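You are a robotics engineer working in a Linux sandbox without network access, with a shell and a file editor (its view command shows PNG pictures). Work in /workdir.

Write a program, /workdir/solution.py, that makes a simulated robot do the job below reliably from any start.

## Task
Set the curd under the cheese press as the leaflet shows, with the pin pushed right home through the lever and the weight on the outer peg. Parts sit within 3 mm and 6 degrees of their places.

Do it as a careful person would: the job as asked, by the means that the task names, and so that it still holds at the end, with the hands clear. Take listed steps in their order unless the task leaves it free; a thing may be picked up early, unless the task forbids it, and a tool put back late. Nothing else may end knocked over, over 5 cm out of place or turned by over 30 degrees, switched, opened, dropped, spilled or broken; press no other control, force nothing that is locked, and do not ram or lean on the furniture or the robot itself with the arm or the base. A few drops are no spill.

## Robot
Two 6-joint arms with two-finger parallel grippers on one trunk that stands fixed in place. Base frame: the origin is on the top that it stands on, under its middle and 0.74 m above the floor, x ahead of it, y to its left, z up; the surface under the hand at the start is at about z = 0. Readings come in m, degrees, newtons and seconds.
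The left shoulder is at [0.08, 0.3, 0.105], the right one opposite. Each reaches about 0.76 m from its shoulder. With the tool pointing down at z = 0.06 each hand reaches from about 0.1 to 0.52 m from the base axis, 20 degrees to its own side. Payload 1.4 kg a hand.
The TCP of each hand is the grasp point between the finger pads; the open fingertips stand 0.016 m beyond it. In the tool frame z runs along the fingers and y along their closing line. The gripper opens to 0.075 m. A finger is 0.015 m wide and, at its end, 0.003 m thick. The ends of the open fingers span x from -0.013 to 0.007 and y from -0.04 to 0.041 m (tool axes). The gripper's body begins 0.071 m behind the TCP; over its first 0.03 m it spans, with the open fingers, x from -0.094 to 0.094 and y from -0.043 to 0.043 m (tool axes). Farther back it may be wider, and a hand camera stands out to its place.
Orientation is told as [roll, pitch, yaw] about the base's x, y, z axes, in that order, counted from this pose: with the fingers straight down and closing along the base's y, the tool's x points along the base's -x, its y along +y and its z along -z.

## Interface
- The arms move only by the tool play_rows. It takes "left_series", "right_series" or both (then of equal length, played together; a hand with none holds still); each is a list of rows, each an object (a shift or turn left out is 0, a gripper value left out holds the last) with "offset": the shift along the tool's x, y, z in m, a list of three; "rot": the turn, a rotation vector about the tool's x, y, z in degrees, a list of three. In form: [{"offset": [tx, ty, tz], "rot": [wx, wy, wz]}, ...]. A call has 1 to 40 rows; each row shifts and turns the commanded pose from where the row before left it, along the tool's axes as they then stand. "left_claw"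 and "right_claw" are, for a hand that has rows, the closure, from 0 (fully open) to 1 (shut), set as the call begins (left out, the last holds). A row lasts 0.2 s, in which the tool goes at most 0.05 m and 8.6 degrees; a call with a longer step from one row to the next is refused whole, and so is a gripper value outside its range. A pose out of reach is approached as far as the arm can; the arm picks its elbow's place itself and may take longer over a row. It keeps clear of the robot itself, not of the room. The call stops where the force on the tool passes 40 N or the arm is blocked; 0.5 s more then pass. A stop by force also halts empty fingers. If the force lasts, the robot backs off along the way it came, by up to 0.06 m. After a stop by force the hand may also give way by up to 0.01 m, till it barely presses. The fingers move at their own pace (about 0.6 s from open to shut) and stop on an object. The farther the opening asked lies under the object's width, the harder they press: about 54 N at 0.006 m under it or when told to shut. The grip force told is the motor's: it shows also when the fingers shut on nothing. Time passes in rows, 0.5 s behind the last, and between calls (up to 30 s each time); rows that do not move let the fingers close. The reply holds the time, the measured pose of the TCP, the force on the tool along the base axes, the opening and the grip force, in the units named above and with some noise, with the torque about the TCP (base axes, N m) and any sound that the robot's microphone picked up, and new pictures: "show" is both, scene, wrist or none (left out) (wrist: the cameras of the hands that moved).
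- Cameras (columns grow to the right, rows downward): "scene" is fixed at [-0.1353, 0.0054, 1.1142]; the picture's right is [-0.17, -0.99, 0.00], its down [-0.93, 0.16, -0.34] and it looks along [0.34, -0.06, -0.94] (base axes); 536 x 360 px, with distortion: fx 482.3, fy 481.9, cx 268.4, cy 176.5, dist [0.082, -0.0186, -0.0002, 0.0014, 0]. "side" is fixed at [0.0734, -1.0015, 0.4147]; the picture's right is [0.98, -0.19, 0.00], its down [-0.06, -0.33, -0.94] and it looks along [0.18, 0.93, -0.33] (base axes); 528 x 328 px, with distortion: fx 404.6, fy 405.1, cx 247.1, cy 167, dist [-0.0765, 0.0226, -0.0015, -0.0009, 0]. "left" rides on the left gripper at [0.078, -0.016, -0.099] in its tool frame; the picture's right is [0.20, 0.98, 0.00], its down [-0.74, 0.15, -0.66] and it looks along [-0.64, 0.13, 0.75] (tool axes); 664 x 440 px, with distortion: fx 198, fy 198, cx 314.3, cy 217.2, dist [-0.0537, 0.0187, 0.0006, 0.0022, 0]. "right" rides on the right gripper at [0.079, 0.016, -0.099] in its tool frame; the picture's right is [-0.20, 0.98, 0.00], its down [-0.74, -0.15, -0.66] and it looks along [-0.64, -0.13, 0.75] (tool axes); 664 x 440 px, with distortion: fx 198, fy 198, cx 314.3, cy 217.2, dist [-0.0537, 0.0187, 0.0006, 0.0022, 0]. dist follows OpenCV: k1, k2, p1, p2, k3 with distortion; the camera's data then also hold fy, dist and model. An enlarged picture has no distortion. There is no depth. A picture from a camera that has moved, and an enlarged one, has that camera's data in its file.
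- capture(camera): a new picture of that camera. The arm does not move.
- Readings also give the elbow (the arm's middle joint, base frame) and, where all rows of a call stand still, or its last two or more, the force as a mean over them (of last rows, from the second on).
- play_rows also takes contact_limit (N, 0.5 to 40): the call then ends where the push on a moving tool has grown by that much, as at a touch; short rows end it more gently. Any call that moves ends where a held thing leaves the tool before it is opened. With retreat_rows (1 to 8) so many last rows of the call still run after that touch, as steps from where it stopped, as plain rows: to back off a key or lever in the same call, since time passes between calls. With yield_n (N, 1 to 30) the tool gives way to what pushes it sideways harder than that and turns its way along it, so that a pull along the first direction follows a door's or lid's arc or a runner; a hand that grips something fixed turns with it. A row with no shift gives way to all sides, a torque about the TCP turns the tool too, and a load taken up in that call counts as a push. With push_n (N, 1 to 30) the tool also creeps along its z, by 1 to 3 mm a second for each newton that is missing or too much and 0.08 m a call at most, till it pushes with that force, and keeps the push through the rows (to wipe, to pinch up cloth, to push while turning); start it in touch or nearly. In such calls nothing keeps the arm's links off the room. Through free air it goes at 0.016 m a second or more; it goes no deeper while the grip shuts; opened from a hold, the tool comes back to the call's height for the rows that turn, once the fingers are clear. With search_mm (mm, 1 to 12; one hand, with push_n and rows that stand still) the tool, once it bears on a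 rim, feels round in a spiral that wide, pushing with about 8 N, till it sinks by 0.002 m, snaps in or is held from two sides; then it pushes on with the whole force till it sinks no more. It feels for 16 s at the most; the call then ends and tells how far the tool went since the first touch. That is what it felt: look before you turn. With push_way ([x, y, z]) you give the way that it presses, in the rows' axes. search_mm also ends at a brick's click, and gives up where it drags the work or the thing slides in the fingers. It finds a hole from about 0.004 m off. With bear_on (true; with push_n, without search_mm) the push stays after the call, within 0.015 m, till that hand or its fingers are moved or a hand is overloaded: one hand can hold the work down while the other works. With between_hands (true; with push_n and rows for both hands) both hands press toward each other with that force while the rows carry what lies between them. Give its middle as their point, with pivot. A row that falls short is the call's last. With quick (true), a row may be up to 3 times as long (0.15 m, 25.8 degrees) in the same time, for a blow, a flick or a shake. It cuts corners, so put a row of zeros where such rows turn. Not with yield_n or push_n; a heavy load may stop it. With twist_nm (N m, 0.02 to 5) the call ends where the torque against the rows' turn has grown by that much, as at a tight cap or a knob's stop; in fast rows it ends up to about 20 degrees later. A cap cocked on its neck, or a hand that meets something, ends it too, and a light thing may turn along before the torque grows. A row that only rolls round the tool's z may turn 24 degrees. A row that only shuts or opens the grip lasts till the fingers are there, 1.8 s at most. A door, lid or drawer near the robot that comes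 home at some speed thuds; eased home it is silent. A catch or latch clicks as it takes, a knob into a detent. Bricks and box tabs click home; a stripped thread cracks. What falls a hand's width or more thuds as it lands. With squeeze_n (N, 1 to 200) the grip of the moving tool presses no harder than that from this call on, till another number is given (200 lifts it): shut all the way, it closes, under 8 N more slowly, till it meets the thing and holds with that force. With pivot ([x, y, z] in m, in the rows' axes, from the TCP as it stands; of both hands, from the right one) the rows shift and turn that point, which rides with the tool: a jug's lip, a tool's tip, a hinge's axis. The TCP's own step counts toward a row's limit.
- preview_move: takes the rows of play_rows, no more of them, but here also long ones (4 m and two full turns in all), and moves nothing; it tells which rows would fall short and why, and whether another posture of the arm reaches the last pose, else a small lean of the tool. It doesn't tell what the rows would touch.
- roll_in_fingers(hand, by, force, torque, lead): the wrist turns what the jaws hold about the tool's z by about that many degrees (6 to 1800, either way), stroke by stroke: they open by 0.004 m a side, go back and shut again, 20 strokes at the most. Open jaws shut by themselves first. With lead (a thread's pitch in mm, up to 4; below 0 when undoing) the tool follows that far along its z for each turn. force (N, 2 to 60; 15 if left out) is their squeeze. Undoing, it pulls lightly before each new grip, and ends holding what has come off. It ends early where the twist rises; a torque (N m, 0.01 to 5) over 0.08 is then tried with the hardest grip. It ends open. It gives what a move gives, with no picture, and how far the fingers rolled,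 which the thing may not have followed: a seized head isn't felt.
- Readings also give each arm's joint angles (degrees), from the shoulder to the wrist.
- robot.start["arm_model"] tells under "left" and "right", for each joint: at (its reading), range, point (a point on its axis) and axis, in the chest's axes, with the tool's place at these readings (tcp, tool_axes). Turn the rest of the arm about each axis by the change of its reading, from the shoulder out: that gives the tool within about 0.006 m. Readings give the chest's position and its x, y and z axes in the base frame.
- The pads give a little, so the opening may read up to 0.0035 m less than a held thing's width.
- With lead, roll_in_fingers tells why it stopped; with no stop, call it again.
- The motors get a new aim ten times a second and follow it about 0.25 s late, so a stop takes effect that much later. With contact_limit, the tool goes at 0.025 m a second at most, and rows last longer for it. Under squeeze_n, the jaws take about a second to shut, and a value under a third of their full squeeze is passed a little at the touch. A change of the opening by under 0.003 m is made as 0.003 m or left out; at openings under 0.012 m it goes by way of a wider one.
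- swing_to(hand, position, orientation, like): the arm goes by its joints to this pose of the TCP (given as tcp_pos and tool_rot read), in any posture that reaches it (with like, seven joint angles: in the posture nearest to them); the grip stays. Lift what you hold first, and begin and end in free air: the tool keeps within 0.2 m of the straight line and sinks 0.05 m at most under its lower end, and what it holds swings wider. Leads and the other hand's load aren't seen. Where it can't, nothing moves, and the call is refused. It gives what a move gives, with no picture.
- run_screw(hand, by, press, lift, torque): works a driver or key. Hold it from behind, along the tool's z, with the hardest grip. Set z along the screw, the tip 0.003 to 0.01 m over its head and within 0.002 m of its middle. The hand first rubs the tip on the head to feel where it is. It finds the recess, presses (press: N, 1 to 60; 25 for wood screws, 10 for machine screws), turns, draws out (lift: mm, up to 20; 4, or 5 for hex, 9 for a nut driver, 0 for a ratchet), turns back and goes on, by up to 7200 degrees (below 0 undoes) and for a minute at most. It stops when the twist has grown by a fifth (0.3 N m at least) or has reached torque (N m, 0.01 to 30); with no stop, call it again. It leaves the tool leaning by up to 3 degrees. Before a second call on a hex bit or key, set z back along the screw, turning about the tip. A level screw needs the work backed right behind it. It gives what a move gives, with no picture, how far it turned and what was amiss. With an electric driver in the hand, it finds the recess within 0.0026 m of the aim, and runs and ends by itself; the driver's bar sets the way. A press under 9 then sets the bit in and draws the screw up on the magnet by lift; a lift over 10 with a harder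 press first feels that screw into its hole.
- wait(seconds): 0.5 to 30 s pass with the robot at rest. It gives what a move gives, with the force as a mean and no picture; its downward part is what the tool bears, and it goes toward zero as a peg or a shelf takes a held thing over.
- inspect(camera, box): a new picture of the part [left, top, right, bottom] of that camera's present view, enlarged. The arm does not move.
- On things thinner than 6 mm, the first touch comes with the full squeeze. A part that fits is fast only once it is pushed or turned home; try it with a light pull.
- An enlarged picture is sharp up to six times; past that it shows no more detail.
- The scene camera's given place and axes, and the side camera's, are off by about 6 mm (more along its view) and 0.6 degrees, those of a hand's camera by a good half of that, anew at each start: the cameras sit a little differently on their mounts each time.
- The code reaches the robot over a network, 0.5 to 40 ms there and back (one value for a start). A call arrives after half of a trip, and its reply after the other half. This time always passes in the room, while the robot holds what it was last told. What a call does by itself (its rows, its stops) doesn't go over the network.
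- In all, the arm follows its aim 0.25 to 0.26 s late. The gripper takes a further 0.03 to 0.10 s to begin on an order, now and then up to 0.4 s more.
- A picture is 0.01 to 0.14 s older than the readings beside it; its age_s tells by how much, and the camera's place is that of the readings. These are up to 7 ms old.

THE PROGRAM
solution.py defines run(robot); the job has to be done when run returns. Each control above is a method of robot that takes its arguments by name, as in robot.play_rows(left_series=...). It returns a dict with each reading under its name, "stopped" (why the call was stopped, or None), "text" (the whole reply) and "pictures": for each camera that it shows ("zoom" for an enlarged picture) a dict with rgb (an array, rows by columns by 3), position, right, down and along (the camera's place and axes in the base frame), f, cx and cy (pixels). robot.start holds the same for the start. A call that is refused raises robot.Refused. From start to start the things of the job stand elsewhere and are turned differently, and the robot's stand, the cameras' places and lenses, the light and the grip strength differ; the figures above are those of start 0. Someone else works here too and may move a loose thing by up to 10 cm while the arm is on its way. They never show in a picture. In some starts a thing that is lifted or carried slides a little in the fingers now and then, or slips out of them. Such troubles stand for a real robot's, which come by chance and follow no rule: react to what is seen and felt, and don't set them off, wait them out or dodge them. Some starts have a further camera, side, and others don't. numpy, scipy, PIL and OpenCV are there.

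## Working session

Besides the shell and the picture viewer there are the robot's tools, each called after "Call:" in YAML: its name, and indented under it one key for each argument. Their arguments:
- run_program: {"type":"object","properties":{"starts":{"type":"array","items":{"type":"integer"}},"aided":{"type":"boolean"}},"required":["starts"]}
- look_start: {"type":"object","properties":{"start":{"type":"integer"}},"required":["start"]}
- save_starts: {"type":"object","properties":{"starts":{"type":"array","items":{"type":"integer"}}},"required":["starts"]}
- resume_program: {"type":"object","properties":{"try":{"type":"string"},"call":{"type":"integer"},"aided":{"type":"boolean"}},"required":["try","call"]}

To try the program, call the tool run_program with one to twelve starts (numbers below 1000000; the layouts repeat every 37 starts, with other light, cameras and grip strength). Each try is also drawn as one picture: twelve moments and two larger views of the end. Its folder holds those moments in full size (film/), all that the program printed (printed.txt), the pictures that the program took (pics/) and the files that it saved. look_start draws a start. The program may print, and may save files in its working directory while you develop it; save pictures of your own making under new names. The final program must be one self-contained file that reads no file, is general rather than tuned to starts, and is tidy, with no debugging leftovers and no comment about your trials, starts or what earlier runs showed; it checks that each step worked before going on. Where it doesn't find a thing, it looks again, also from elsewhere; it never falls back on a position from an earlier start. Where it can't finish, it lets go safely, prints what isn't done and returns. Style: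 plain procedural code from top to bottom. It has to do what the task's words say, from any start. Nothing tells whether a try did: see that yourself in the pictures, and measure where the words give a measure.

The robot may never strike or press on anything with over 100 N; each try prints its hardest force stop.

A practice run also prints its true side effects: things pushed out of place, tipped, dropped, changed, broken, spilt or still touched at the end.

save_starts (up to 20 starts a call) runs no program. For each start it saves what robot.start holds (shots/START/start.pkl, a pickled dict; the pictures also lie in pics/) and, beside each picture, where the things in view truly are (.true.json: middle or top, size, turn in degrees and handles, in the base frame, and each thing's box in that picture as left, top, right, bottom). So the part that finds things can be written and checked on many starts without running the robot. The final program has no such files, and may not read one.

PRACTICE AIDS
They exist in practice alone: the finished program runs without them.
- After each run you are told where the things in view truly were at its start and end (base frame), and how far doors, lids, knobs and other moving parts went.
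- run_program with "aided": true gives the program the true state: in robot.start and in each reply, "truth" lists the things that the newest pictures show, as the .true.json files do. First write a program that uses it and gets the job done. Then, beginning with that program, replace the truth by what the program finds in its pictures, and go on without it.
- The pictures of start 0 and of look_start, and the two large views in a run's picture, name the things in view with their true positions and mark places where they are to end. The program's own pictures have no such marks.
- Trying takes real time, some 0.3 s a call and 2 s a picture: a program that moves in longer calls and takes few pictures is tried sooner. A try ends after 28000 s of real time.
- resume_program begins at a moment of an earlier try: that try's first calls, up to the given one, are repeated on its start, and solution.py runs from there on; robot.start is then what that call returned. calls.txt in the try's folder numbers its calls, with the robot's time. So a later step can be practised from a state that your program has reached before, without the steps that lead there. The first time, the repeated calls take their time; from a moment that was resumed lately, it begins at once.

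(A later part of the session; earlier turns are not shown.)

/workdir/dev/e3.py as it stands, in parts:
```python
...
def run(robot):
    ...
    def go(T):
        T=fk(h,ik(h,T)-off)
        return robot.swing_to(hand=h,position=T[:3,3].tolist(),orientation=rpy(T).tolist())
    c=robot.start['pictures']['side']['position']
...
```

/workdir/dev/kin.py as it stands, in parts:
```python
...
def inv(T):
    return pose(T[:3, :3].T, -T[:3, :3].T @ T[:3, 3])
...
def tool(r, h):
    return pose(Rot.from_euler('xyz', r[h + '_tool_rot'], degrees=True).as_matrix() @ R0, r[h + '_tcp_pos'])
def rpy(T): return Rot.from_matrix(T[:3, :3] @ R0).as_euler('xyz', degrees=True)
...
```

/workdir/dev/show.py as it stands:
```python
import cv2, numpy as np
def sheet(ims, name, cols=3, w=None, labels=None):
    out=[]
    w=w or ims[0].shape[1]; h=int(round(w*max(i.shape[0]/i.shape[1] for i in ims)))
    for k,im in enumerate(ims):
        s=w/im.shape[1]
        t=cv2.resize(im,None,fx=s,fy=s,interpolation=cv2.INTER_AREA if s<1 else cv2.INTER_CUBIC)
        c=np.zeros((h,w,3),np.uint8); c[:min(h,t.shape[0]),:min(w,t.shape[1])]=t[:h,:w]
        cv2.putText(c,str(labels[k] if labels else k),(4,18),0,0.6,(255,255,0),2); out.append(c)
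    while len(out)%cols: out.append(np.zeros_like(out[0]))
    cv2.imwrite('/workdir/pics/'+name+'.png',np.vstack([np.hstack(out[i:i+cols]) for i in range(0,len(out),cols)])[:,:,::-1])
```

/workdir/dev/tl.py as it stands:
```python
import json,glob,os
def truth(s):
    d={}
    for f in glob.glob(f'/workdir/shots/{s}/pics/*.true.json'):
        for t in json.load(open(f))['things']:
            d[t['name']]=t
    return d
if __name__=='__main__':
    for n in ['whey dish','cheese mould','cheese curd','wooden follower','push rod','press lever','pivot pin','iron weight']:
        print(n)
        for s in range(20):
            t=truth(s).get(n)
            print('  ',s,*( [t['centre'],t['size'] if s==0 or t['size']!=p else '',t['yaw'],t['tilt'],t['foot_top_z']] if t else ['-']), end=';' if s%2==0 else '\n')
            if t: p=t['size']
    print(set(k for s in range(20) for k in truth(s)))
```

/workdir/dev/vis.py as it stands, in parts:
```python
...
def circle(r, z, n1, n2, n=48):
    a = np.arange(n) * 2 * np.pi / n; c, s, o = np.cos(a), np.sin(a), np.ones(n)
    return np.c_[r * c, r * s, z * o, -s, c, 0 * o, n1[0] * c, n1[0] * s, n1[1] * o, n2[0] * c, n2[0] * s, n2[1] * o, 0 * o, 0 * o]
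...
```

View /workdir/pics/a.png

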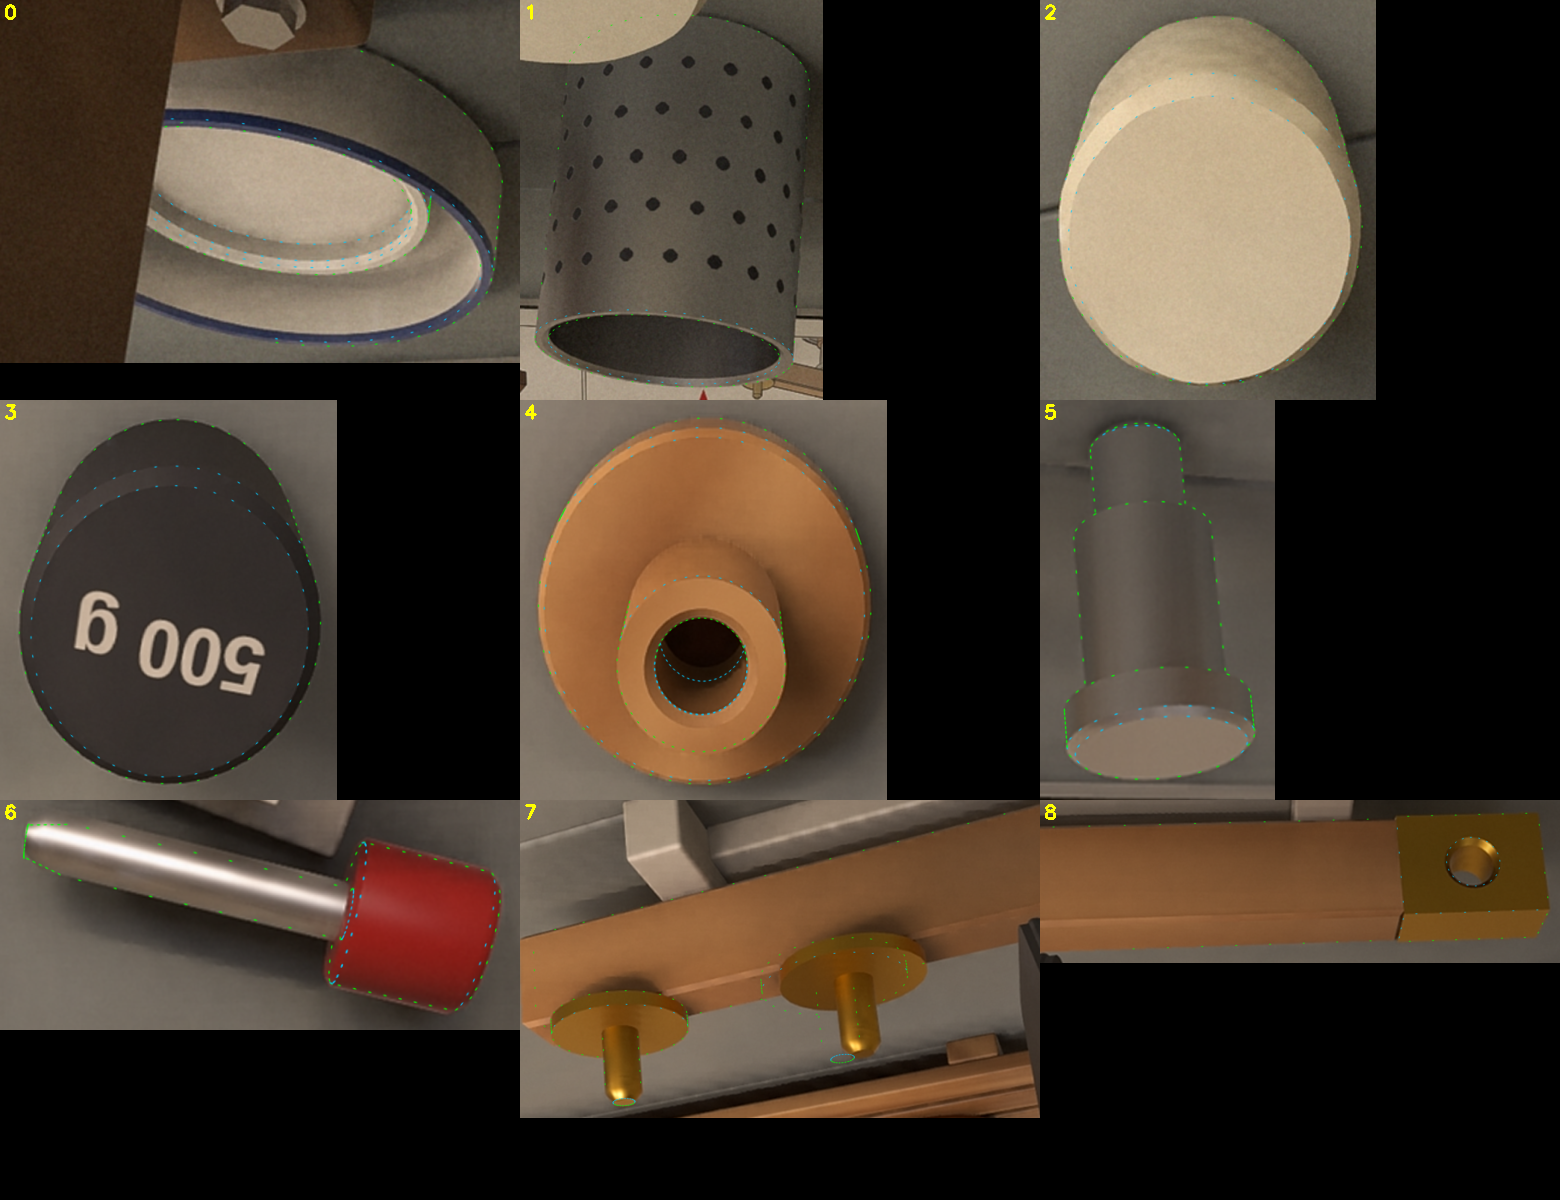

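```bash
mkdir -p /workdir/src; cd /workdir/src; cat > a_core.py <<'EOF'
"""Assemble the lever cheese press: dish, mould, curd, follower, push rod, lever, pin, weight.

Things are found by fitting their shapes to the pictures. The press serves as the
gauge on which the cameras and the arms' joint errors are calibrated. Units are metres and radians.
"""
import cv2
import numpy as np
from scipy.spatial import ConvexHull
from scipy.spatial.transform import Rotation

MM = 0.001
DEG = np.pi / 180
X, Y, Z = np.eye(3)
HANDS = ("left", "right")


class Trouble(Exception):
    """A step did not work out."""


# ---------------------------------------------------------------- poses (4 x 4, stackable)

def unit(v):
    return v / np.maximum(np.linalg.norm(v, axis=-1, keepdims=True), 1e-12)


def pose(rot=np.eye(3), pos=(0, 0, 0)):
    rot, pos = np.asarray(rot, float), np.asarray(pos, float)
    out = np.zeros(np.broadcast_shapes(rot.shape[:-2], pos.shape[:-1]) + (4, 4))
    out[..., :3, :3], out[..., :3, 3], out[..., 3, 3] = rot, pos, 1
    return out


def shift(pos):
    return pose(pos=pos)


def turn(axis, angle):
    """Turn about coordinate axis 0, 1 or 2."""
    rot = np.zeros(np.shape(angle) + (3, 3))
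    i, j = (axis + 1) % 3, (axis + 2) % 3
    rot[..., axis, axis] = 1
    rot[..., i, i] = rot[..., j, j] = np.cos(angle)
    rot[..., j, i], rot[..., i, j] = np.sin(angle), -np.sin(angle)
    return pose(rot)


def twist(v):
    """Pose from a shift and a rotation vector."""
    v = np.asarray(v, float)
    return pose(Rotation.from_rotvec(v[..., 3:].reshape(-1, 3)).as_matrix().reshape(v.shape[:-1] + (3, 3)), v[..., :3])


def untwist(frame):
    rot = Rotation.from_matrix(frame[..., :3, :3].reshape(-1, 3, 3)).as_rotvec()
    return np.concatenate([frame[..., :3, 3], rot.reshape(frame.shape[:-2] + (3,))], -1)


def inverse(frame):
    rot = np.swapaxes(frame[..., :3, :3], -1, -2)
    return pose(rot, -(rot @ frame[..., :3, 3:])[..., 0])


def carry(frame, points):
    """Points (n x 3) taken through one pose or a stack of poses."""
    return np.asarray(points) @ np.swapaxes(frame[..., :3, :3], -1, -2) + frame[..., None, :3, 3]


def nudged(frame, v):
    """The pose shifted, and turned about its own origin, along the world's axes."""
    step = twist(v)
    return pose(step[..., :3, :3] @ frame[..., :3, :3], step[..., :3, 3] + frame[..., :3, 3])


def gap_between(frame, goal):
    """The nudge that takes a pose to the goal."""
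    return untwist(pose(goal[..., :3, :3] @ np.swapaxes(frame[..., :3, :3], -1, -2), goal[..., :3, 3] - frame[..., :3, 3]))


def grid(*axes):
    return np.stack(np.meshgrid(*axes, indexing="ij"), -1).reshape(-1, len(axes))


def span(half, step):
    return np.arange(-round(half / step), round(half / step) + 1) * step


def spread(along, about, rot=np.eye(3)):
    """Covariance of a nudge from deviations along and about the axes of rot."""
    full = np.kron(np.eye(2), rot)
    return full @ np.diag(np.r_[np.broadcast_to(along, 3), np.broadcast_to(about, 3)] ** 2) @ full.T


# ---------------------------------------------------------------- arm kinematics
# Joints: base yaw, shoulder, elbow, wrist pitch, wrist side (0 in the arm's plane), roll.

SHOULDER = {"left": np.array([0.06, 0.3, 0.105]), "right": np.array([0.06, -0.3, 0.105])}
LINKS = [((0, 0, 0), 2), ((0.02, 0, 0), 1), ((0, 0, 0.264), 1), ((-0.06, 0, 0.245), 1), ((0, 0, 0.074), 0), ((0, 0, 0), 2)]
TCP = np.array([0.044, 0, 0.1664])
LIMITS = {"left": np.radians([[-173, -88, 20, -88, -88, -118], [148, 118, 175, 88, 88, 118]]),
          "right": np.radians([[-148, -88, 20, -88, -88, -118], [173, 118, 175, 88, 88, 118]])}
DOWN = turn(1, np.pi)
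MOUNT = {hand: shift((0.0790, -0.0163 * side, -0.0990)) @ turn(2, (90 - 11.71 * side) * DEG) @ turn(0, -41.04 * DEG)
         for hand, side in zip(HANDS, (1, -1))}


def link_frames(hand, q):
    """Frames of the six links and of the tool."""
    frames, frame = [], shift(SHOULDER[hand])
    for (offset, axis), angle in zip(LINKS, np.moveaxis(q, -1, 0)):
        frame = frame @ shift(offset) @ turn(axis, angle)
        frames.append(frame)
    return frames + [frame @ shift(TCP)]


def solve_joints(hand, tool):
    """Joint angles for tool poses; NaN where a pose is out of reach."""
    upper, fore, kink = 0.264, np.hypot(0.245, 0.06), np.arctan2(0.06, 0.245)
    wrist = tool[..., :3, 3] - tool[..., :3, :3] @ TCP - SHOULDER[hand]
    yaw = np.arctan2(wrist[..., 1], wrist[..., 0])
    rot = turn(2, -yaw) @ tool
    side = -np.arcsin(np.clip(rot[..., 1, 2], -1, 1))
    pitch = np.arctan2(rot[..., 0, 2], rot[..., 2, 2]) % (2 * np.pi)
    rest = turn(0, -side) @ turn(1, -pitch) @ rot
    out = np.hypot(wrist[..., 0], wrist[..., 1]) - 0.02 - 0.074 * np.sin(pitch)
    up = wrist[..., 2] - 0.074 * np.cos(pitch)
    bend = (out ** 2 + up ** 2 - upper ** 2 - fore ** 2) / (2 * upper * fore)
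    elbow = np.where(abs(bend) < 1, np.arccos(np.clip(bend, -1, 1)), np.nan)
    shoulder = np.arctan2(out, up) - np.arctan2(fore * np.sin(elbow), upper + fore * bend)
    return np.stack([yaw, shoulder, elbow + kink, pitch - shoulder - elbow - kink, side,
                     np.arctan2(rest[..., 1, 0], rest[..., 0, 0])], -1)


def read_tool(reply, hand):
    rot = Rotation.from_euler("xyz", reply[hand + "_tool_rot"], degrees=True).as_matrix()
    return pose(rot, reply[hand + "_tcp_pos"]) @ DOWN


EOF
cat > b_shapes.py <<'EOF'
# ---------------------------------------------------------------- shapes (given in mm)
# A solid is a block, a tube or a convex hull. An edge sample is a row of
# point, tangent, the two faces' normals, rounding radius, and side (for a cylinder's outline).

def block(low, high, colour=None, at=np.eye(4)):
    low, high = np.array(low) * MM, np.array(high) * MM
    half = abs(high - low) / 2
    planes = np.c_[np.vstack([np.eye(3), -np.eye(3)]), -np.tile(half, 2)]
    return dict(at=at @ shift((low + high) / 2), half=half, planes=planes, size=np.linalg.norm(half), colour=colour)


def tube(outer, inner, bottom, top, colour=None, at=np.eye(4)):
    half = (top - bottom) / 2 * MM
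    return dict(at=at @ shift(Z * (top + bottom) / 2 * MM), radii=(outer * MM, inner * MM), half=np.array([outer * MM, outer * MM, half]),
                size=np.hypot(outer * MM, half), colour=colour)


def hull(points):
    points = np.array(points) * MM
    middle = points.mean(0)
    planes = np.unique(ConvexHull(points - middle).equations.round(7), axis=0)
    return dict(at=shift(middle), planes=planes, size=np.linalg.norm(points - middle, axis=1).max(), colour=None)


def rod_between(start, end, radius):
    axis = unit(end - start)
    across = unit(np.cross(axis, Y + 0.01 * X))
    return tube(radius / MM, 0, 0, np.linalg.norm(end - start) / MM, at=pose(np.c_[across, np.cross(axis, across), axis], start))


def placed(solids, frame):
    return [dict(solid, at=frame @ solid["at"]) for solid in solids]


def ray_depth(solid, origins, rays, inset=0.0):
    """Distance along each ray to the solid, shrunk by the inset; infinite for a miss."""
    rot = solid["at"][:3, :3]
    start, way = (origins - solid["at"][:3, 3]) @ rot, rays @ rot
    if "planes" in solid:
        height = start @ solid["planes"][:, :3].T + solid["planes"][:, 3] + inset
        rate = way @ solid["planes"][:, :3].T + 1e-12
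        near = np.where(rate < 0, -height / rate, 0).max(-1).clip(0)
        far = np.where(rate > 0, -height / rate, np.inf).min(-1)
    else:
        outer, inner = solid["radii"]
        ends = [(side * (solid["half"][2] - inset) - start[..., 2]) / (way[..., 2] + 1e-12) for side in (-1, 1)]
        flat = (way[..., :2] ** 2).sum(-1) + 1e-12
        middle = -(start[..., :2] * way[..., :2]).sum(-1) / flat
        miss = (start[..., :2] ** 2).sum(-1) / flat - middle ** 2
        wall, bore = [np.sqrt((r ** 2 / flat - miss).clip(0)) for r in (outer - inset, inner + inset if inner else 0)]
        near = np.maximum(np.minimum(*ends), middle - wall).clip(0)
        near = np.where(abs(near - middle) < bore, middle + bore, near)
        far = np.minimum(np.maximum(*ends), middle + wall)
    return np.where(near < far, near, np.inf)


def distance_to(solid, points):
    """Signed distance of points from a block or a tube."""
    local = (points - solid["at"][:3, 3]) @ solid["at"][:3, :3]
    if "radii" in solid:
        outer, inner = solid["radii"]
        radius = np.hypot(local[..., 0], local[..., 1])
        beyond = np.stack([np.maximum(radius - outer, inner - radius if inner else -1), abs(local[..., 2]) - solid["half"][2]], -1)
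    else:
        beyond = abs(local) - solid["half"]
    return np.linalg.norm(beyond.clip(0), axis=-1) + beyond.max(-1).clip(None, 0)


def skin_points(solid):
    """Points on the outside of a block or a tube."""
    steps = [np.linspace(-half, half, 2 + int(half / (8 * MM))) for half in solid["half"]]
    if "radii" in solid:
        angle, height = grid(np.arange(0, 360, 22.5) * DEG, steps[2]).T
        points = np.c_[solid["radii"][0] * np.cos(angle), solid["radii"][0] * np.sin(angle), height]
    else:
        points = grid(*steps)
    return carry(solid["at"], points)


def edge(start, end, normal_a, normal_b, count, radius=0, side=0):
    start, end = np.array(start) * MM, np.array(end) * MM
    points = start + (np.arange(count)[:, None] + 0.5) / count * (end - start)
    return np.c_[points, np.tile(np.r_[unit(end - start), normal_a, normal_b, radius * MM, side], (count, 1))]


def moved_edges(edges, frame):
    ways = edges[:, 3:12].reshape(-1, 3, 3) @ frame[:3, :3].T
    return np.c_[carry(frame, edges[:, :3]), ways.reshape(-1, 9), edges[:, 12:]]


def turned_edges(profile, count=48, at=np.eye(4), skip=()):
    """Edges of a turned profile of (radius, height) corners, listed up the outside and in over the top."""
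    profile = np.array(profile, float)
    slope = unit(np.diff(profile, axis=0))
    normals = np.c_[slope[:, 1], np.zeros(len(slope)), -slope[:, 0]]
    spins = turn(2, np.arange(count) * 2 * np.pi / count)[:, :3, :3]
    rows = []
    for i, (radius, height) in enumerate(profile[:-1]):
        if i > 0 and i not in skip:
            parts = [spins @ v for v in ((radius * MM, 0, height * MM), Y, normals[i - 1], normals[i])]
            rows.append(np.hstack(parts + [np.zeros((count, 2))]))
        top = profile[i + 1]
        if top[0] == radius and top[1] > height + 3:
            samples = int(np.clip((top[1] - height) / 2, 3, 14))
            rows += [edge((0, 0, height), (0, 0, top[1]), 0 * X, 0 * X, samples, radius, side) for side in (1, -1)]
    return moved_edges(np.vstack(rows), at)


def block_edges(low, high, counts, radius=0):
    """Edges of a block, with so many samples on those along x, y and z."""
    rows, axes = [], np.eye(3)
    inner = np.array([low, high], float) + [[radius], [-radius]]
    for k, a, b in grid(range(3), range(2), range(2)):
        i, j = (k + 1) % 3, (k + 2) % 3
        corner = inner[a, i] * axes[i] + inner[b, j] * axes[j]
        if counts[k]:
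            rows.append(edge(corner + inner[0, k] * axes[k], corner + inner[1, k] * axes[k],
                             (2 * a - 1) * axes[i], (2 * b - 1) * axes[j], counts[k], radius))
    return np.vstack(rows)


def body(edges, solids):
    skin = np.vstack([skin_points(solid) for solid in solids])
    middle = (skin.min(0) + skin.max(0)) / 2
    return dict(edges=np.vstack(edges), solids=solids, skin=skin, middle=middle, size=np.linalg.norm(skin - middle, axis=1).max())


def mouth_edges(radius, face, at):
    """The rims of a countersunk hole along y, on the faces at +-face."""
    return [turned_edges([(radius + 1, face), (radius, face), (radius - 1, face - 1)], 20, at @ turn(0, side * np.pi / 2)) for side in (1, -1)]


def press_body():
    """Origin on the table under the ring's middle; x runs along the lever, away from the post."""
    edges = [block_edges((-125, -65, 0), (155, 65, 20), (40, 20, 0), 2),
             turned_edges([(56, 19), (56, 20), (56, 24), (50.7, 24), (50.7, 20), (50.7, 19)], 60)[:240],
             block_edges((-119, -19.5, 20), (-75, 19.5, 139), (0, 0, 24), 1.6),
             block_edges((-119, -19.5, 139), (-75, 19.5, 166), (0, 0, 6)),
             edge((-75, -7.5, 139), (-75, 7.5, 139), X, Z, 6),
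             edge((-117, -16, 168.3), (-117, 16, 168.3), Z, unit(Z - X), 8)]
    edges += mouth_edges(5.9, 19.5, shift(HINGE))
    solids = [block((-125, -65, 0), (155, 65, 20), "wood"), tube(56, 50.7, 20, 24),
              block((-119, -19.5, 20), (-75, 19.5, 139), "wood"), block((-119, -19.5, 139), (-105.5, 19.5, 167), "wood")]
    for side in (1, -1):
        solids.append(block((-105.5, 7.5 * side, 139), (-75, 19.5 * side, 167), "wood"))
        solids += [tube(8, 0, 20, 26, at=shift((x * MM, 52 * side * MM, 0))) for x in (-112, 142)]
        edges.append(edge((-75, 7.5 * side, 139), (-75, 7.5 * side, 166), X, -side * Y, 8))
        for y, out in ((19.5 * side, side), (7.5 * side, -side)):
            bevel = unit(Z + out * Y)
            edges.append(edge((-102, y - 2 * out, 168.3), (-78, y - 2 * out, 168.3), Z, bevel, 8))
            edges.append(edge((-102, y, 166.2), (-78, y, 166.2), out * Y, bevel, 8))
    return body(edges, solids)


def lever_body():
    """Origin in the middle of the pivot hole; x runs toward the pegs."""
    edges = [block_edges((-15, -7, -11), (15, 7, 11), (8, 4, 6)), block_edges((15, -7, -11), (230, 7, 11), (40, 0, 0), 1.5),
             block_edges((215, -7, -11), (230, 7, 11), (0, 4, 6), 1.5)] + mouth_edges(5.5, 7, np.eye(4))
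    solids = [block((-15, -7, -11), (15, 7, 11), "brass"), block((15, -6.7, -10.7), (229.7, 6.7, 10.7), "beech")]
    for x in PEGS:
        at = shift(x * X)
        edges.append(turned_edges([(0, 11), (15, 11), (15, 14), (4, 14), (4, 27), (2.3, 30), (0, 30)], 24, at, skip=(3, 4)))
        solids += [tube(15, 0, 11, 14, "brass", at), tube(4, 0, 14, 28, None, at)]
    return body(edges, solids)


def blocks_body(blocks, colour):
    edges = [block_edges(low, high, np.clip(np.subtract(high, low) // 5, 0, 16).astype(int)) for low, high in blocks]
    return body(edges, [block(low, high, colour) for low, high in blocks])


HINGE = np.array([-90, 0, 150]) * MM
PEGS = (160 * MM, 215 * MM)
BODIES = {
    "press": press_body(),
    "dish": body([turned_edges([(0, 0), (50, 0), (50, 20.5), (49, 22), (48.4, 22), (47.4, 20.5), (47.4, 3), (34.8, 3), (34.8, 9), (31, 9), (31, 3), (0, 3)],
                               60, skip=(3, 4, 6))],
                 [tube(50, 47.4, 0, 21.5), tube(34.8, 31, 3, 9, "white"), tube(47.4, 0, 0, 3, "white")]),
    "mould": body([turned_edges([(0, 0), (30, 0), (30, 70), (27, 70), (27, 2), (0, 2)])],
                  [tube(30, 27, 0, 70, "steel"), tube(27, 0, 0, 2, "black")]),
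    "curd": body([turned_edges([(0, 0), (23, 0), (25.2, 3.5), (25.2, 44.2), (23, 48), (0, 48)])],
                 [tube(25.2, 0, 3.5, 44.2, "cream"), tube(23, 0, 0, 48, "cream")]),
    "follower": body([turned_edges([(0, 0), (24.5, 0), (26, 1.5), (26, 11.5), (25, 12.5), (12, 12.5), (12, 36), (8.1, 36), (6.6, 34.5), (6.6, 20)], skip=(5,))],
                     [tube(26, 0, 1.5, 11.5, "beech"), tube(24.5, 0, 0, 12.5, "beech"), tube(12, 8.1, 12, 36, "beech"), tube(8.5, 6.6, 12, 34.5)]),
    "rod": body([turned_edges([(0, 0), (5.2, 0), (6, 0.8), (6, 14), (9, 14), (9, 38), (12, 38), (12, 43), (11, 44), (0, 44)], 32, skip=(3, 5))],
                [tube(6, 0, 0.8, 14, "steel"), tube(9, 0, 14, 38, "steel"), tube(12, 0, 38, 43, "steel"), tube(11, 0, 43, 44, "steel")]),
    "lever": lever_body(),
    "pin": body([turned_edges([(0, -20), (8.5, -20), (9.8, -18.7), (9.8, -0.5), (9.3, 0), (4, 0), (4, 41), (2, 47), (0, 47)], 24, skip=(4, 5, 6))],
                [tube(9.8, 0, -18.7, -0.5, "red"), tube(8.5, 0, -20, 0, "red"), tube(4, 0, 0, 42), tube(2, 0, 42, 47)]),
    "weight": body([turned_edges([(0, 0), (21, 0), (22.5, 1.5), (22.5, 43), (20.5, 45), (0, 45)])],
                   [tube(22.5, 0, 1.5, 43, "black"), tube(20.5, 0, 0, 45, "black")]),
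    "slate": body([turned_edges([(0, 0), (44, 0), (44, 7), (0, 7)])], [tube(44, 0, 0, 7, "black")]),
    "lever rest": blocks_body([((-86, -25, 0), (-74, 25, 14)), ((74, -25, 0), (86, 25, 14)), ((-74, -20, 0), (74, -10, 6))], "white"),
    "pin rest": blocks_body([((-22, -35, 0), (22, 35, 5)), ((-11, 5, 5), (-6, 28, 27)), ((6, 5, 5), (11, 28, 27)), ((-5, -20, 5), (5, -12, 13))], "white"),
    "rod rest": body([block_edges((-25, -25, 0), (25, 25, 5), (10, 10, 0)), turned_edges([(0, 5), (13, 5), (13, 20), (6.5, 20), (6.5, 5)], 32)],
                     [block((-25, -25, 0), (25, 25, 5), "white"), tube(13, 6.5, 5, 20, "white")]),
}

# The mast with the robot's head and the arms' feet, in the base frame.
TRUNK = [tube(48, 0, 0, 100, at=shift((0, 0, 0))), rod_between(np.array([0, 0, 0.1]), np.array([-0.15, 0, 0.6]), 0.024)]
TRUNK += [block((-36, y - 100, 0), (36, y + 100, 8)) for y in (300, -300)]
COLUMNS = {hand: tube(48, 0, 0, 140, at=shift(SHOULDER[hand] * (1, 1, 0))) for hand in HANDS}

FINGER = [(16, -4, 2), (12, -8, 2.5), (0, -19, 4.5), (-15, -34, 7.5), (-31, -50, 14), (-40, -65, 18), (-51, -94, 23), (-62, -94, 23)]


def finger_section(z):
    """Rear edge and thickness of a finger at a height along the tool, in mm; its front edge is at x = 6.5."""
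    table = np.array(FINGER[::-1], float)
    return np.interp(z, table[:, 0], table[:, 1]), np.interp(z, table[:, 0], table[:, 2])


def finger_hulls(side):
    return [hull([(x, side * y, z) for z, rear, thick in rows for x in (rear - 1, 7.5) for y in (-0.7, thick + 1)])
            for rows in ([(17, -4, 2)] + FINGER[1:4], FINGER[3:5], FINGER[4:])]


def finger_balls():
    """Balls (x, y, z, radius) that fill the finger on the +y side when the gripper is shut."""
    balls = []
    for z in (14.7, 11, 7, 2, -4, -11, -19, -28, -38, -50):
        rear, thick = finger_section(z)
        radius = thick / 2
        count = min(6, 2 + int((6.5 - rear) / max(2 * radius, 6)))
        balls += [(x, radius, z, radius) for x in np.linspace(rear + radius, 6.5 - radius, count)]
    return np.array(balls) * MM


FINGER_HULLS = {side: finger_hulls(side) for side in (1, -1)}
FINGER_BALLS = finger_balls()
PALM = [block((-94, -50, -86), (8, 50, -60)), tube(32, 0, -200, -86, at=shift((-0.044, 0, 0)))]
PALM_BALLS = np.array([(x, y, -73, 16) for x in (-82, -56, -30, -4) for y in (-48, -16, 16, 48)]
                      + [(-44, 0, z, 36) for z in (-105, -140, -175)] + [(x, 0, -113, 20) for x in (10, 45)]) * MM
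LINK_BALLS = {1: np.array([(0, 0, z, 42) for z in range(60, 280, 50)]) * MM,
              2: np.array([(-60, 0, z, 38) for z in range(10, 260, 47)]) * MM,
              3: np.array([(0, 0, 0, 42), (-45, 0, 10, 38), (-60, 0, 72, 40)]) * MM}


EOF
cat > c_vision.py <<'EOF'
# ---------------------------------------------------------------- pictures
# A view is a pinhole picture with its camera's pose ("at") and the solids that may hide things in it.

def camera_pose(picture):
    return pose(Rotation.from_matrix(np.c_[picture["right"], picture["down"], picture["along"]]).as_matrix(), picture["position"])


def make_view(picture, at, hiders):
    rgb, focal = picture["rgb"], picture["f"]
    if picture.get("dist") is not None:
        lens = [np.array([[focal, 0, picture["cx"]], [0, fy, picture["cy"]], [0, 0, 1]]) for fy in (picture.get("fy", focal), focal)]
        maps = cv2.initUndistortRectifyMap(lens[0], np.array(picture["dist"]), None, lens[1], rgb.shape[1::-1], cv2.CV_32FC1)
        rgb = cv2.remap(rgb, *maps, cv2.INTER_LINEAR, borderMode=cv2.BORDER_REPLICATE)
    return dict(rgb=rgb, log=np.log(rgb.astype(np.float32) + 12), f=focal, centre=np.array([picture["cx"], picture["cy"]]),
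                at=at, hiders=hiders, cache={})


def pixels(view, points):
    local = (points - view["at"][:3, 3]) @ view["at"][:3, :3]
    return view["f"] * local[..., :2] / np.maximum(local[..., 2:], 1e-3) + view["centre"]


def rays_through(view, pixel):
    flat = (pixel - view["centre"]) / view["f"]
    return unit(np.concatenate([flat, np.ones_like(flat[..., :1])], -1)) @ view["at"][:3, :3].T


def in_picture(view, pixel):
    return (pixel > 3).all(-1) & (pixel < np.subtract(view["rgb"].shape[1::-1], 4)).all(-1)


def pixel_size(view, point):
    return max((point - view["at"][:3, 3]) @ view["at"][:3, 2], 0.03) / view["f"]


def sample(image, pixel):
    """Values of an image at any array of pixels."""
    flat = pixel.reshape(-1, 2).astype(np.float32)
    rows = np.resize(flat, (len(flat) // 1000 + 1, 1000, 2))
    values = cv2.remap(image, rows, None, cv2.INTER_LINEAR, borderMode=cv2.BORDER_REPLICATE)
    return values.reshape((-1,) + image.shape[2:])[:len(flat)].reshape(pixel.shape[:-1] + image.shape[2:])


def in_sight(eye, points, solids, inset=0.3 * MM):
    """Which points no solid hides from the eye."""
    rays, length = unit(eye - points), np.linalg.norm(eye - points, axis=-1)
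    free = np.ones(points.shape[:-1], bool)
    for solid in solids:
        away = solid["at"][:3, 3] - points
        near = (away ** 2).sum(-1) - np.clip((away * rays).sum(-1), 0, None) ** 2 < solid["size"] ** 2
        if near.any():
            free[near] &= ray_depth(solid, points[near], rays[near], inset) > length[near]
    return free


def outline(view, shape, frame, others):
    """The edge samples that a view should show: points, pixels, pixel normals and weights."""
    eye = view["at"][:3, 3]
    edges = moved_edges(shape["edges"], frame)
    point, tangent, normal_a, normal_b = edges[:, 0:3], edges[:, 3:6], edges[:, 6:9], edges[:, 9:12]
    radius, side = edges[:, 12:13], edges[:, 13:14]
    sight = point - eye
    square = sight - tangent * (sight * tangent).sum(1, keepdims=True)
    across = unit(np.cross(tangent, square))
    across *= np.where(side != 0, side, np.sign((across * (normal_a + normal_b)).sum(1, keepdims=True) + 1e-9))
    near = np.minimum(radius / np.linalg.norm(square, axis=1, keepdims=True), 0.99)
    points = point + radius * (across * np.sqrt(1 - near ** 2) - near * unit(square))
    front_a, front_b = (sight * normal_a).sum(1) < 0, (sight * normal_b).sum(1) < 0
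    rim = (side[:, 0] != 0) | (front_a != front_b)
    keep = (rim | (front_a & front_b & (radius[:, 0] == 0))) & in_picture(view, pixels(view, points))
    points, tangent, rim = points[keep], tangent[keep], rim[keep]
    probes = points + 0.2 * MM * across[keep] * rim[:, None] + MM * unit(eye - points)
    keep = in_sight(eye, probes, placed(shape["solids"], frame) + others + view["hiders"])
    points, tangent, rim = points[keep], tangent[keep], rim[keep]
    pixel = pixels(view, points)
    way = unit(pixels(view, points + 0.1 * MM * tangent) - pixel)
    return points, pixel, way[:, ::-1] * (1, -1), np.where(rim, 1.0, 0.5)


def edge_field(view, blur):
    """Direction of the picture's edges (doubled angle), with their contrast levelled."""
    key = ("field", blur)
    if key not in view["cache"]:
        fine = max(0.8, blur / 4)
        image = cv2.GaussianBlur(view["log"], (0, 0), fine)
        light = image.mean(2, keepdims=True)
        image = np.dstack([light, 2 * (image - light)])
        dx, dy = [cv2.Sobel(image, cv2.CV_32F, *order) * fine / 4 for order in ((1, 0), (0, 1))]
        xx, yy, xy = (dx * dx).sum(2), (dy * dy).sum(2), (dx * dy).sum(2)
        field = np.dstack([xx - yy, 2 * xy]) / (xx + yy + 0.1 ** 2)[..., None]
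        view["cache"][key] = cv2.GaussianBlur(field, (0, 0), blur) * (0.7 + 0.7 * blur / fine)
    return view["cache"][key]


def edge_match(view, pixel, normal, blur):
    field = sample(edge_field(view, float(np.round(np.clip(blur, 1, 12)))), pixel)
    value = field[..., 0] * (normal[:, 0] ** 2 - normal[:, 1] ** 2) + field[..., 1] * 2 * normal[:, 0] * normal[:, 1]
    return np.minimum(value, 1) * in_picture(view, pixel)


def nearest_edges(view, pixel, normal, reach):
    """Offset to the best edge within reach along each normal, and how clear that edge is."""
    step = max(1, round(reach / 8))
    count = int(np.ceil(reach / step)) + 1
    if ("soft", step) not in view["cache"]:
        view["cache"]["soft", step] = cv2.GaussianBlur(view["log"], (0, 0), 0.7 * step)
    offsets = np.arange(-count - 1, count + 2)
    line = pixel[:, None] + step * offsets[:, None] * normal[:, None]
    beside = step * normal[:, None, ::-1] * (1, -1)
    profile = sum(sample(view["cache"]["soft", step], line + k * beside) for k in (-2, 0, 2)) / 3
    change = profile[:, 2:] - profile[:, :-2]
    light = change.mean(2)
    strength = np.sqrt(light ** 2 + 4 * ((change - light[..., None]) ** 2).sum(2))
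    before, here, after = strength[:, :-2], strength[:, 1:-1], strength[:, 2:]
    offsets = offsets[2:-2]
    merit = ((here >= before) & (here > after)) * here / (here + 0.15) * np.exp(-0.5 * (offsets / (0.6 * count)) ** 2)
    best = np.arange(len(pixel)), merit.argmax(1)
    fraction = 0.5 * (before - after)[best] / np.minimum((before - 2 * here + after)[best], -1e-6)
    clear = (merit[best] > 0) * np.clip((here[best] - 0.025) / 0.1, 0, 1)
    return (offsets[best[1]] + fraction.clip(-1, 1)) * step, clear


def fit_pose(shape, frame, views, others, prior, reaches, slack=0.0):
    """Pull a shape onto the edges in the views.

    The prior is a pose and its covariance; each view may also be off by the slack.
    Gives the pose, what the edges alone tell of it (an information matrix), and the share of edges found.
    """
    size = 6 + 2 * len(views)
    stiff = np.eye(size) / max(slack, 1e-6) ** 2
    stiff[:6, :6] = np.linalg.inv(prior[1])
    drift = np.zeros((len(views), 2))
    for reach in reaches:
        seen = []
        for k, view in enumerate(views):
            points, pixel, normal, weight = outline(view, shape, frame, others)
            if len(points) >= 8:
                scale = pixel_size(view, points.mean(0))
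                pixel = pixel + drift[k] / scale
                offset, clear = nearest_edges(view, pixel, normal, max(reach / scale, 2))
                seen.append((k, view, carry(inverse(frame), points), normal, (pixel * normal).sum(1) + offset, weight, clear, scale))
        for _ in range(3):
            told, pull, found, total = np.zeros((size, size)), np.zeros(size), 0, 1e-9
            for k, view, local, normal, aim, weight, clear, scale in seen:
                points = carry(frame, local)
                error = ((pixels(view, points) + drift[k] / scale) * normal).sum(1) - aim
                eye = (points - view["at"][:3, 3]) @ view["at"][:3, :3]
                slope = view["f"] / eye[:, 2:] * np.c_[normal, -(normal * eye[:, :2]).sum(1) / eye[:, 2]] @ view["at"][:3, :3].T
                rows = np.zeros((len(points), size))
                rows[:, :6] = np.c_[slope, np.cross(points - frame[:3, 3], slope)]
                rows[:, 6 + 2 * k:8 + 2 * k] = normal / scale
                noise = max(0.6, reach / scale / 2.5)
                trust = weight * clear / (1 + (error / noise) ** 2) ** 2 / noise ** 2 / 5
                told += rows.T @ (trust[:, None] * rows)
                pull += rows.T @ (trust * error)
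                found += (weight * (clear > 0.1) * (abs(error) < max(1, 0.35 * MM / scale))).sum()
                total += weight.sum()
            step = -np.linalg.solve(told + stiff, pull + stiff @ np.r_[gap_between(prior[0], frame), drift.ravel()])
            frame, drift = nudged(frame, step[:6]), drift + step[6:].reshape(-1, 2)
    told = told[:6, :6] - told[:6, 6:] @ np.linalg.solve((told + stiff)[6:, 6:], told[6:, :6])
    return frame, told, found / max(total, 20)


EOF
cat > ../dev/load.py <<'EOF'
import glob, pickle, sys, time
for _f in sorted(glob.glob('/workdir/src/[a-y]_*.py')): exec(compile(open(_f).read(), _f, 'exec'))
from show import sheet
from tl import truth
np.set_printoptions(precision=2,suppress=True,linewidth=170)
def draw(v, shape, frame, others=[], scale=1, img=None, col=(0,255,0)):
    im = cv2.resize(v['rgb'], None, fx=scale, fy=scale, interpolation=cv2.INTER_CUBIC) if img is None else img
    _, u, n, w = outline(v, shape, frame, others)
    for a, b, s in zip(u, n, w):
        p = (a + 0.5) * scale - 0.5; t = np.array([b[1], -b[0]]) * 1.5
        cv2.line(im, tuple(np.round((p - t) * 8).astype(int)), tuple(np.round((p + t) * 8).astype(int)), col if s==1 else (0, 200, 255), 1, cv2.LINE_AA, 3)
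    return im
def mask(v, solids, img=None):
    H,W=v['rgb'].shape[:2]; u=grid(np.arange(H),np.arange(W))[:,::-1]; r=rays_through(v,u); e=v['at'][:3,3]
    d=np.array([ray_depth(s,e,r) for s in solids]); m=np.where(np.isfinite(d.min(0)),d.argmin(0)+1,0).reshape(H,W)
    im=(v['rgb'] if img is None else img).copy(); b=(m!=np.roll(m,1,0))|(m!=np.roll(m,1,1)); im[b]=(0,255,0); return im
def start(s): return pickle.load(open(f'/workdir/shots/{s}/start.pkl','rb'))
EOF
cd ../dev; python3 - <<'EOF'
from load import *
def tri(obs):
    A=np.zeros((3,3));b=np.zeros(3)
    for s,c,u in obs:
        p=start(s)['pictures'][c]; v=make_view(p,camera_pose(p),[]); r=rays_through(v,np.array(u,float)); M=np.eye(3)-np.outer(r,r); A+=M; b+=M@v['at'][:3,3]
    return np.linalg.solve(A,b).round(3)
print('head',tri([(1,'scene',(392,262)),(13,'scene',(284,312)),(10,'scene',(226,243)),(12,'scene',(45,205)),(7,'scene',(103,195)),(2,'scene',(138,25))]))
print('foot',tri([(8,'scene',(271,295)),(3,'scene',(297,259)),(4,'scene',(348,198)),(12,'scene',(163,222)),(7,'scene',(188,220)),(2,'scene',(226,125))]))
ims=[]
for s,c in [(8,'side'),(1,'side'),(3,'side'),(10,'scene'),(7,'scene'),(4,'scene')]:
    st=start(s); p=st['pictures'][c]; v=make_view(p,camera_pose(p),[])
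    im=mask(v,TRUNK+list(COLUMNS.values()))
    for h in HANDS:
        F=link_frames(h,solve_joints(h,read_tool(st,h)))
        for k,B in list(LINK_BALLS.items())+[(6,PALM_BALLS)]:
            for P,r in zip(carry(F[k],B[:,:3]),B[:,3]): cv2.circle(im,tuple(pixels(v,P).round().astype(int).tolist()),int(r/pixel_size(v,P)),(255,0,0),1)
    ims.append(im)
sheet(ims,'a',3,536)
EOF
```

```text
head [-0.12  0.01  0.65]
foot [0.   0.   0.05]
```

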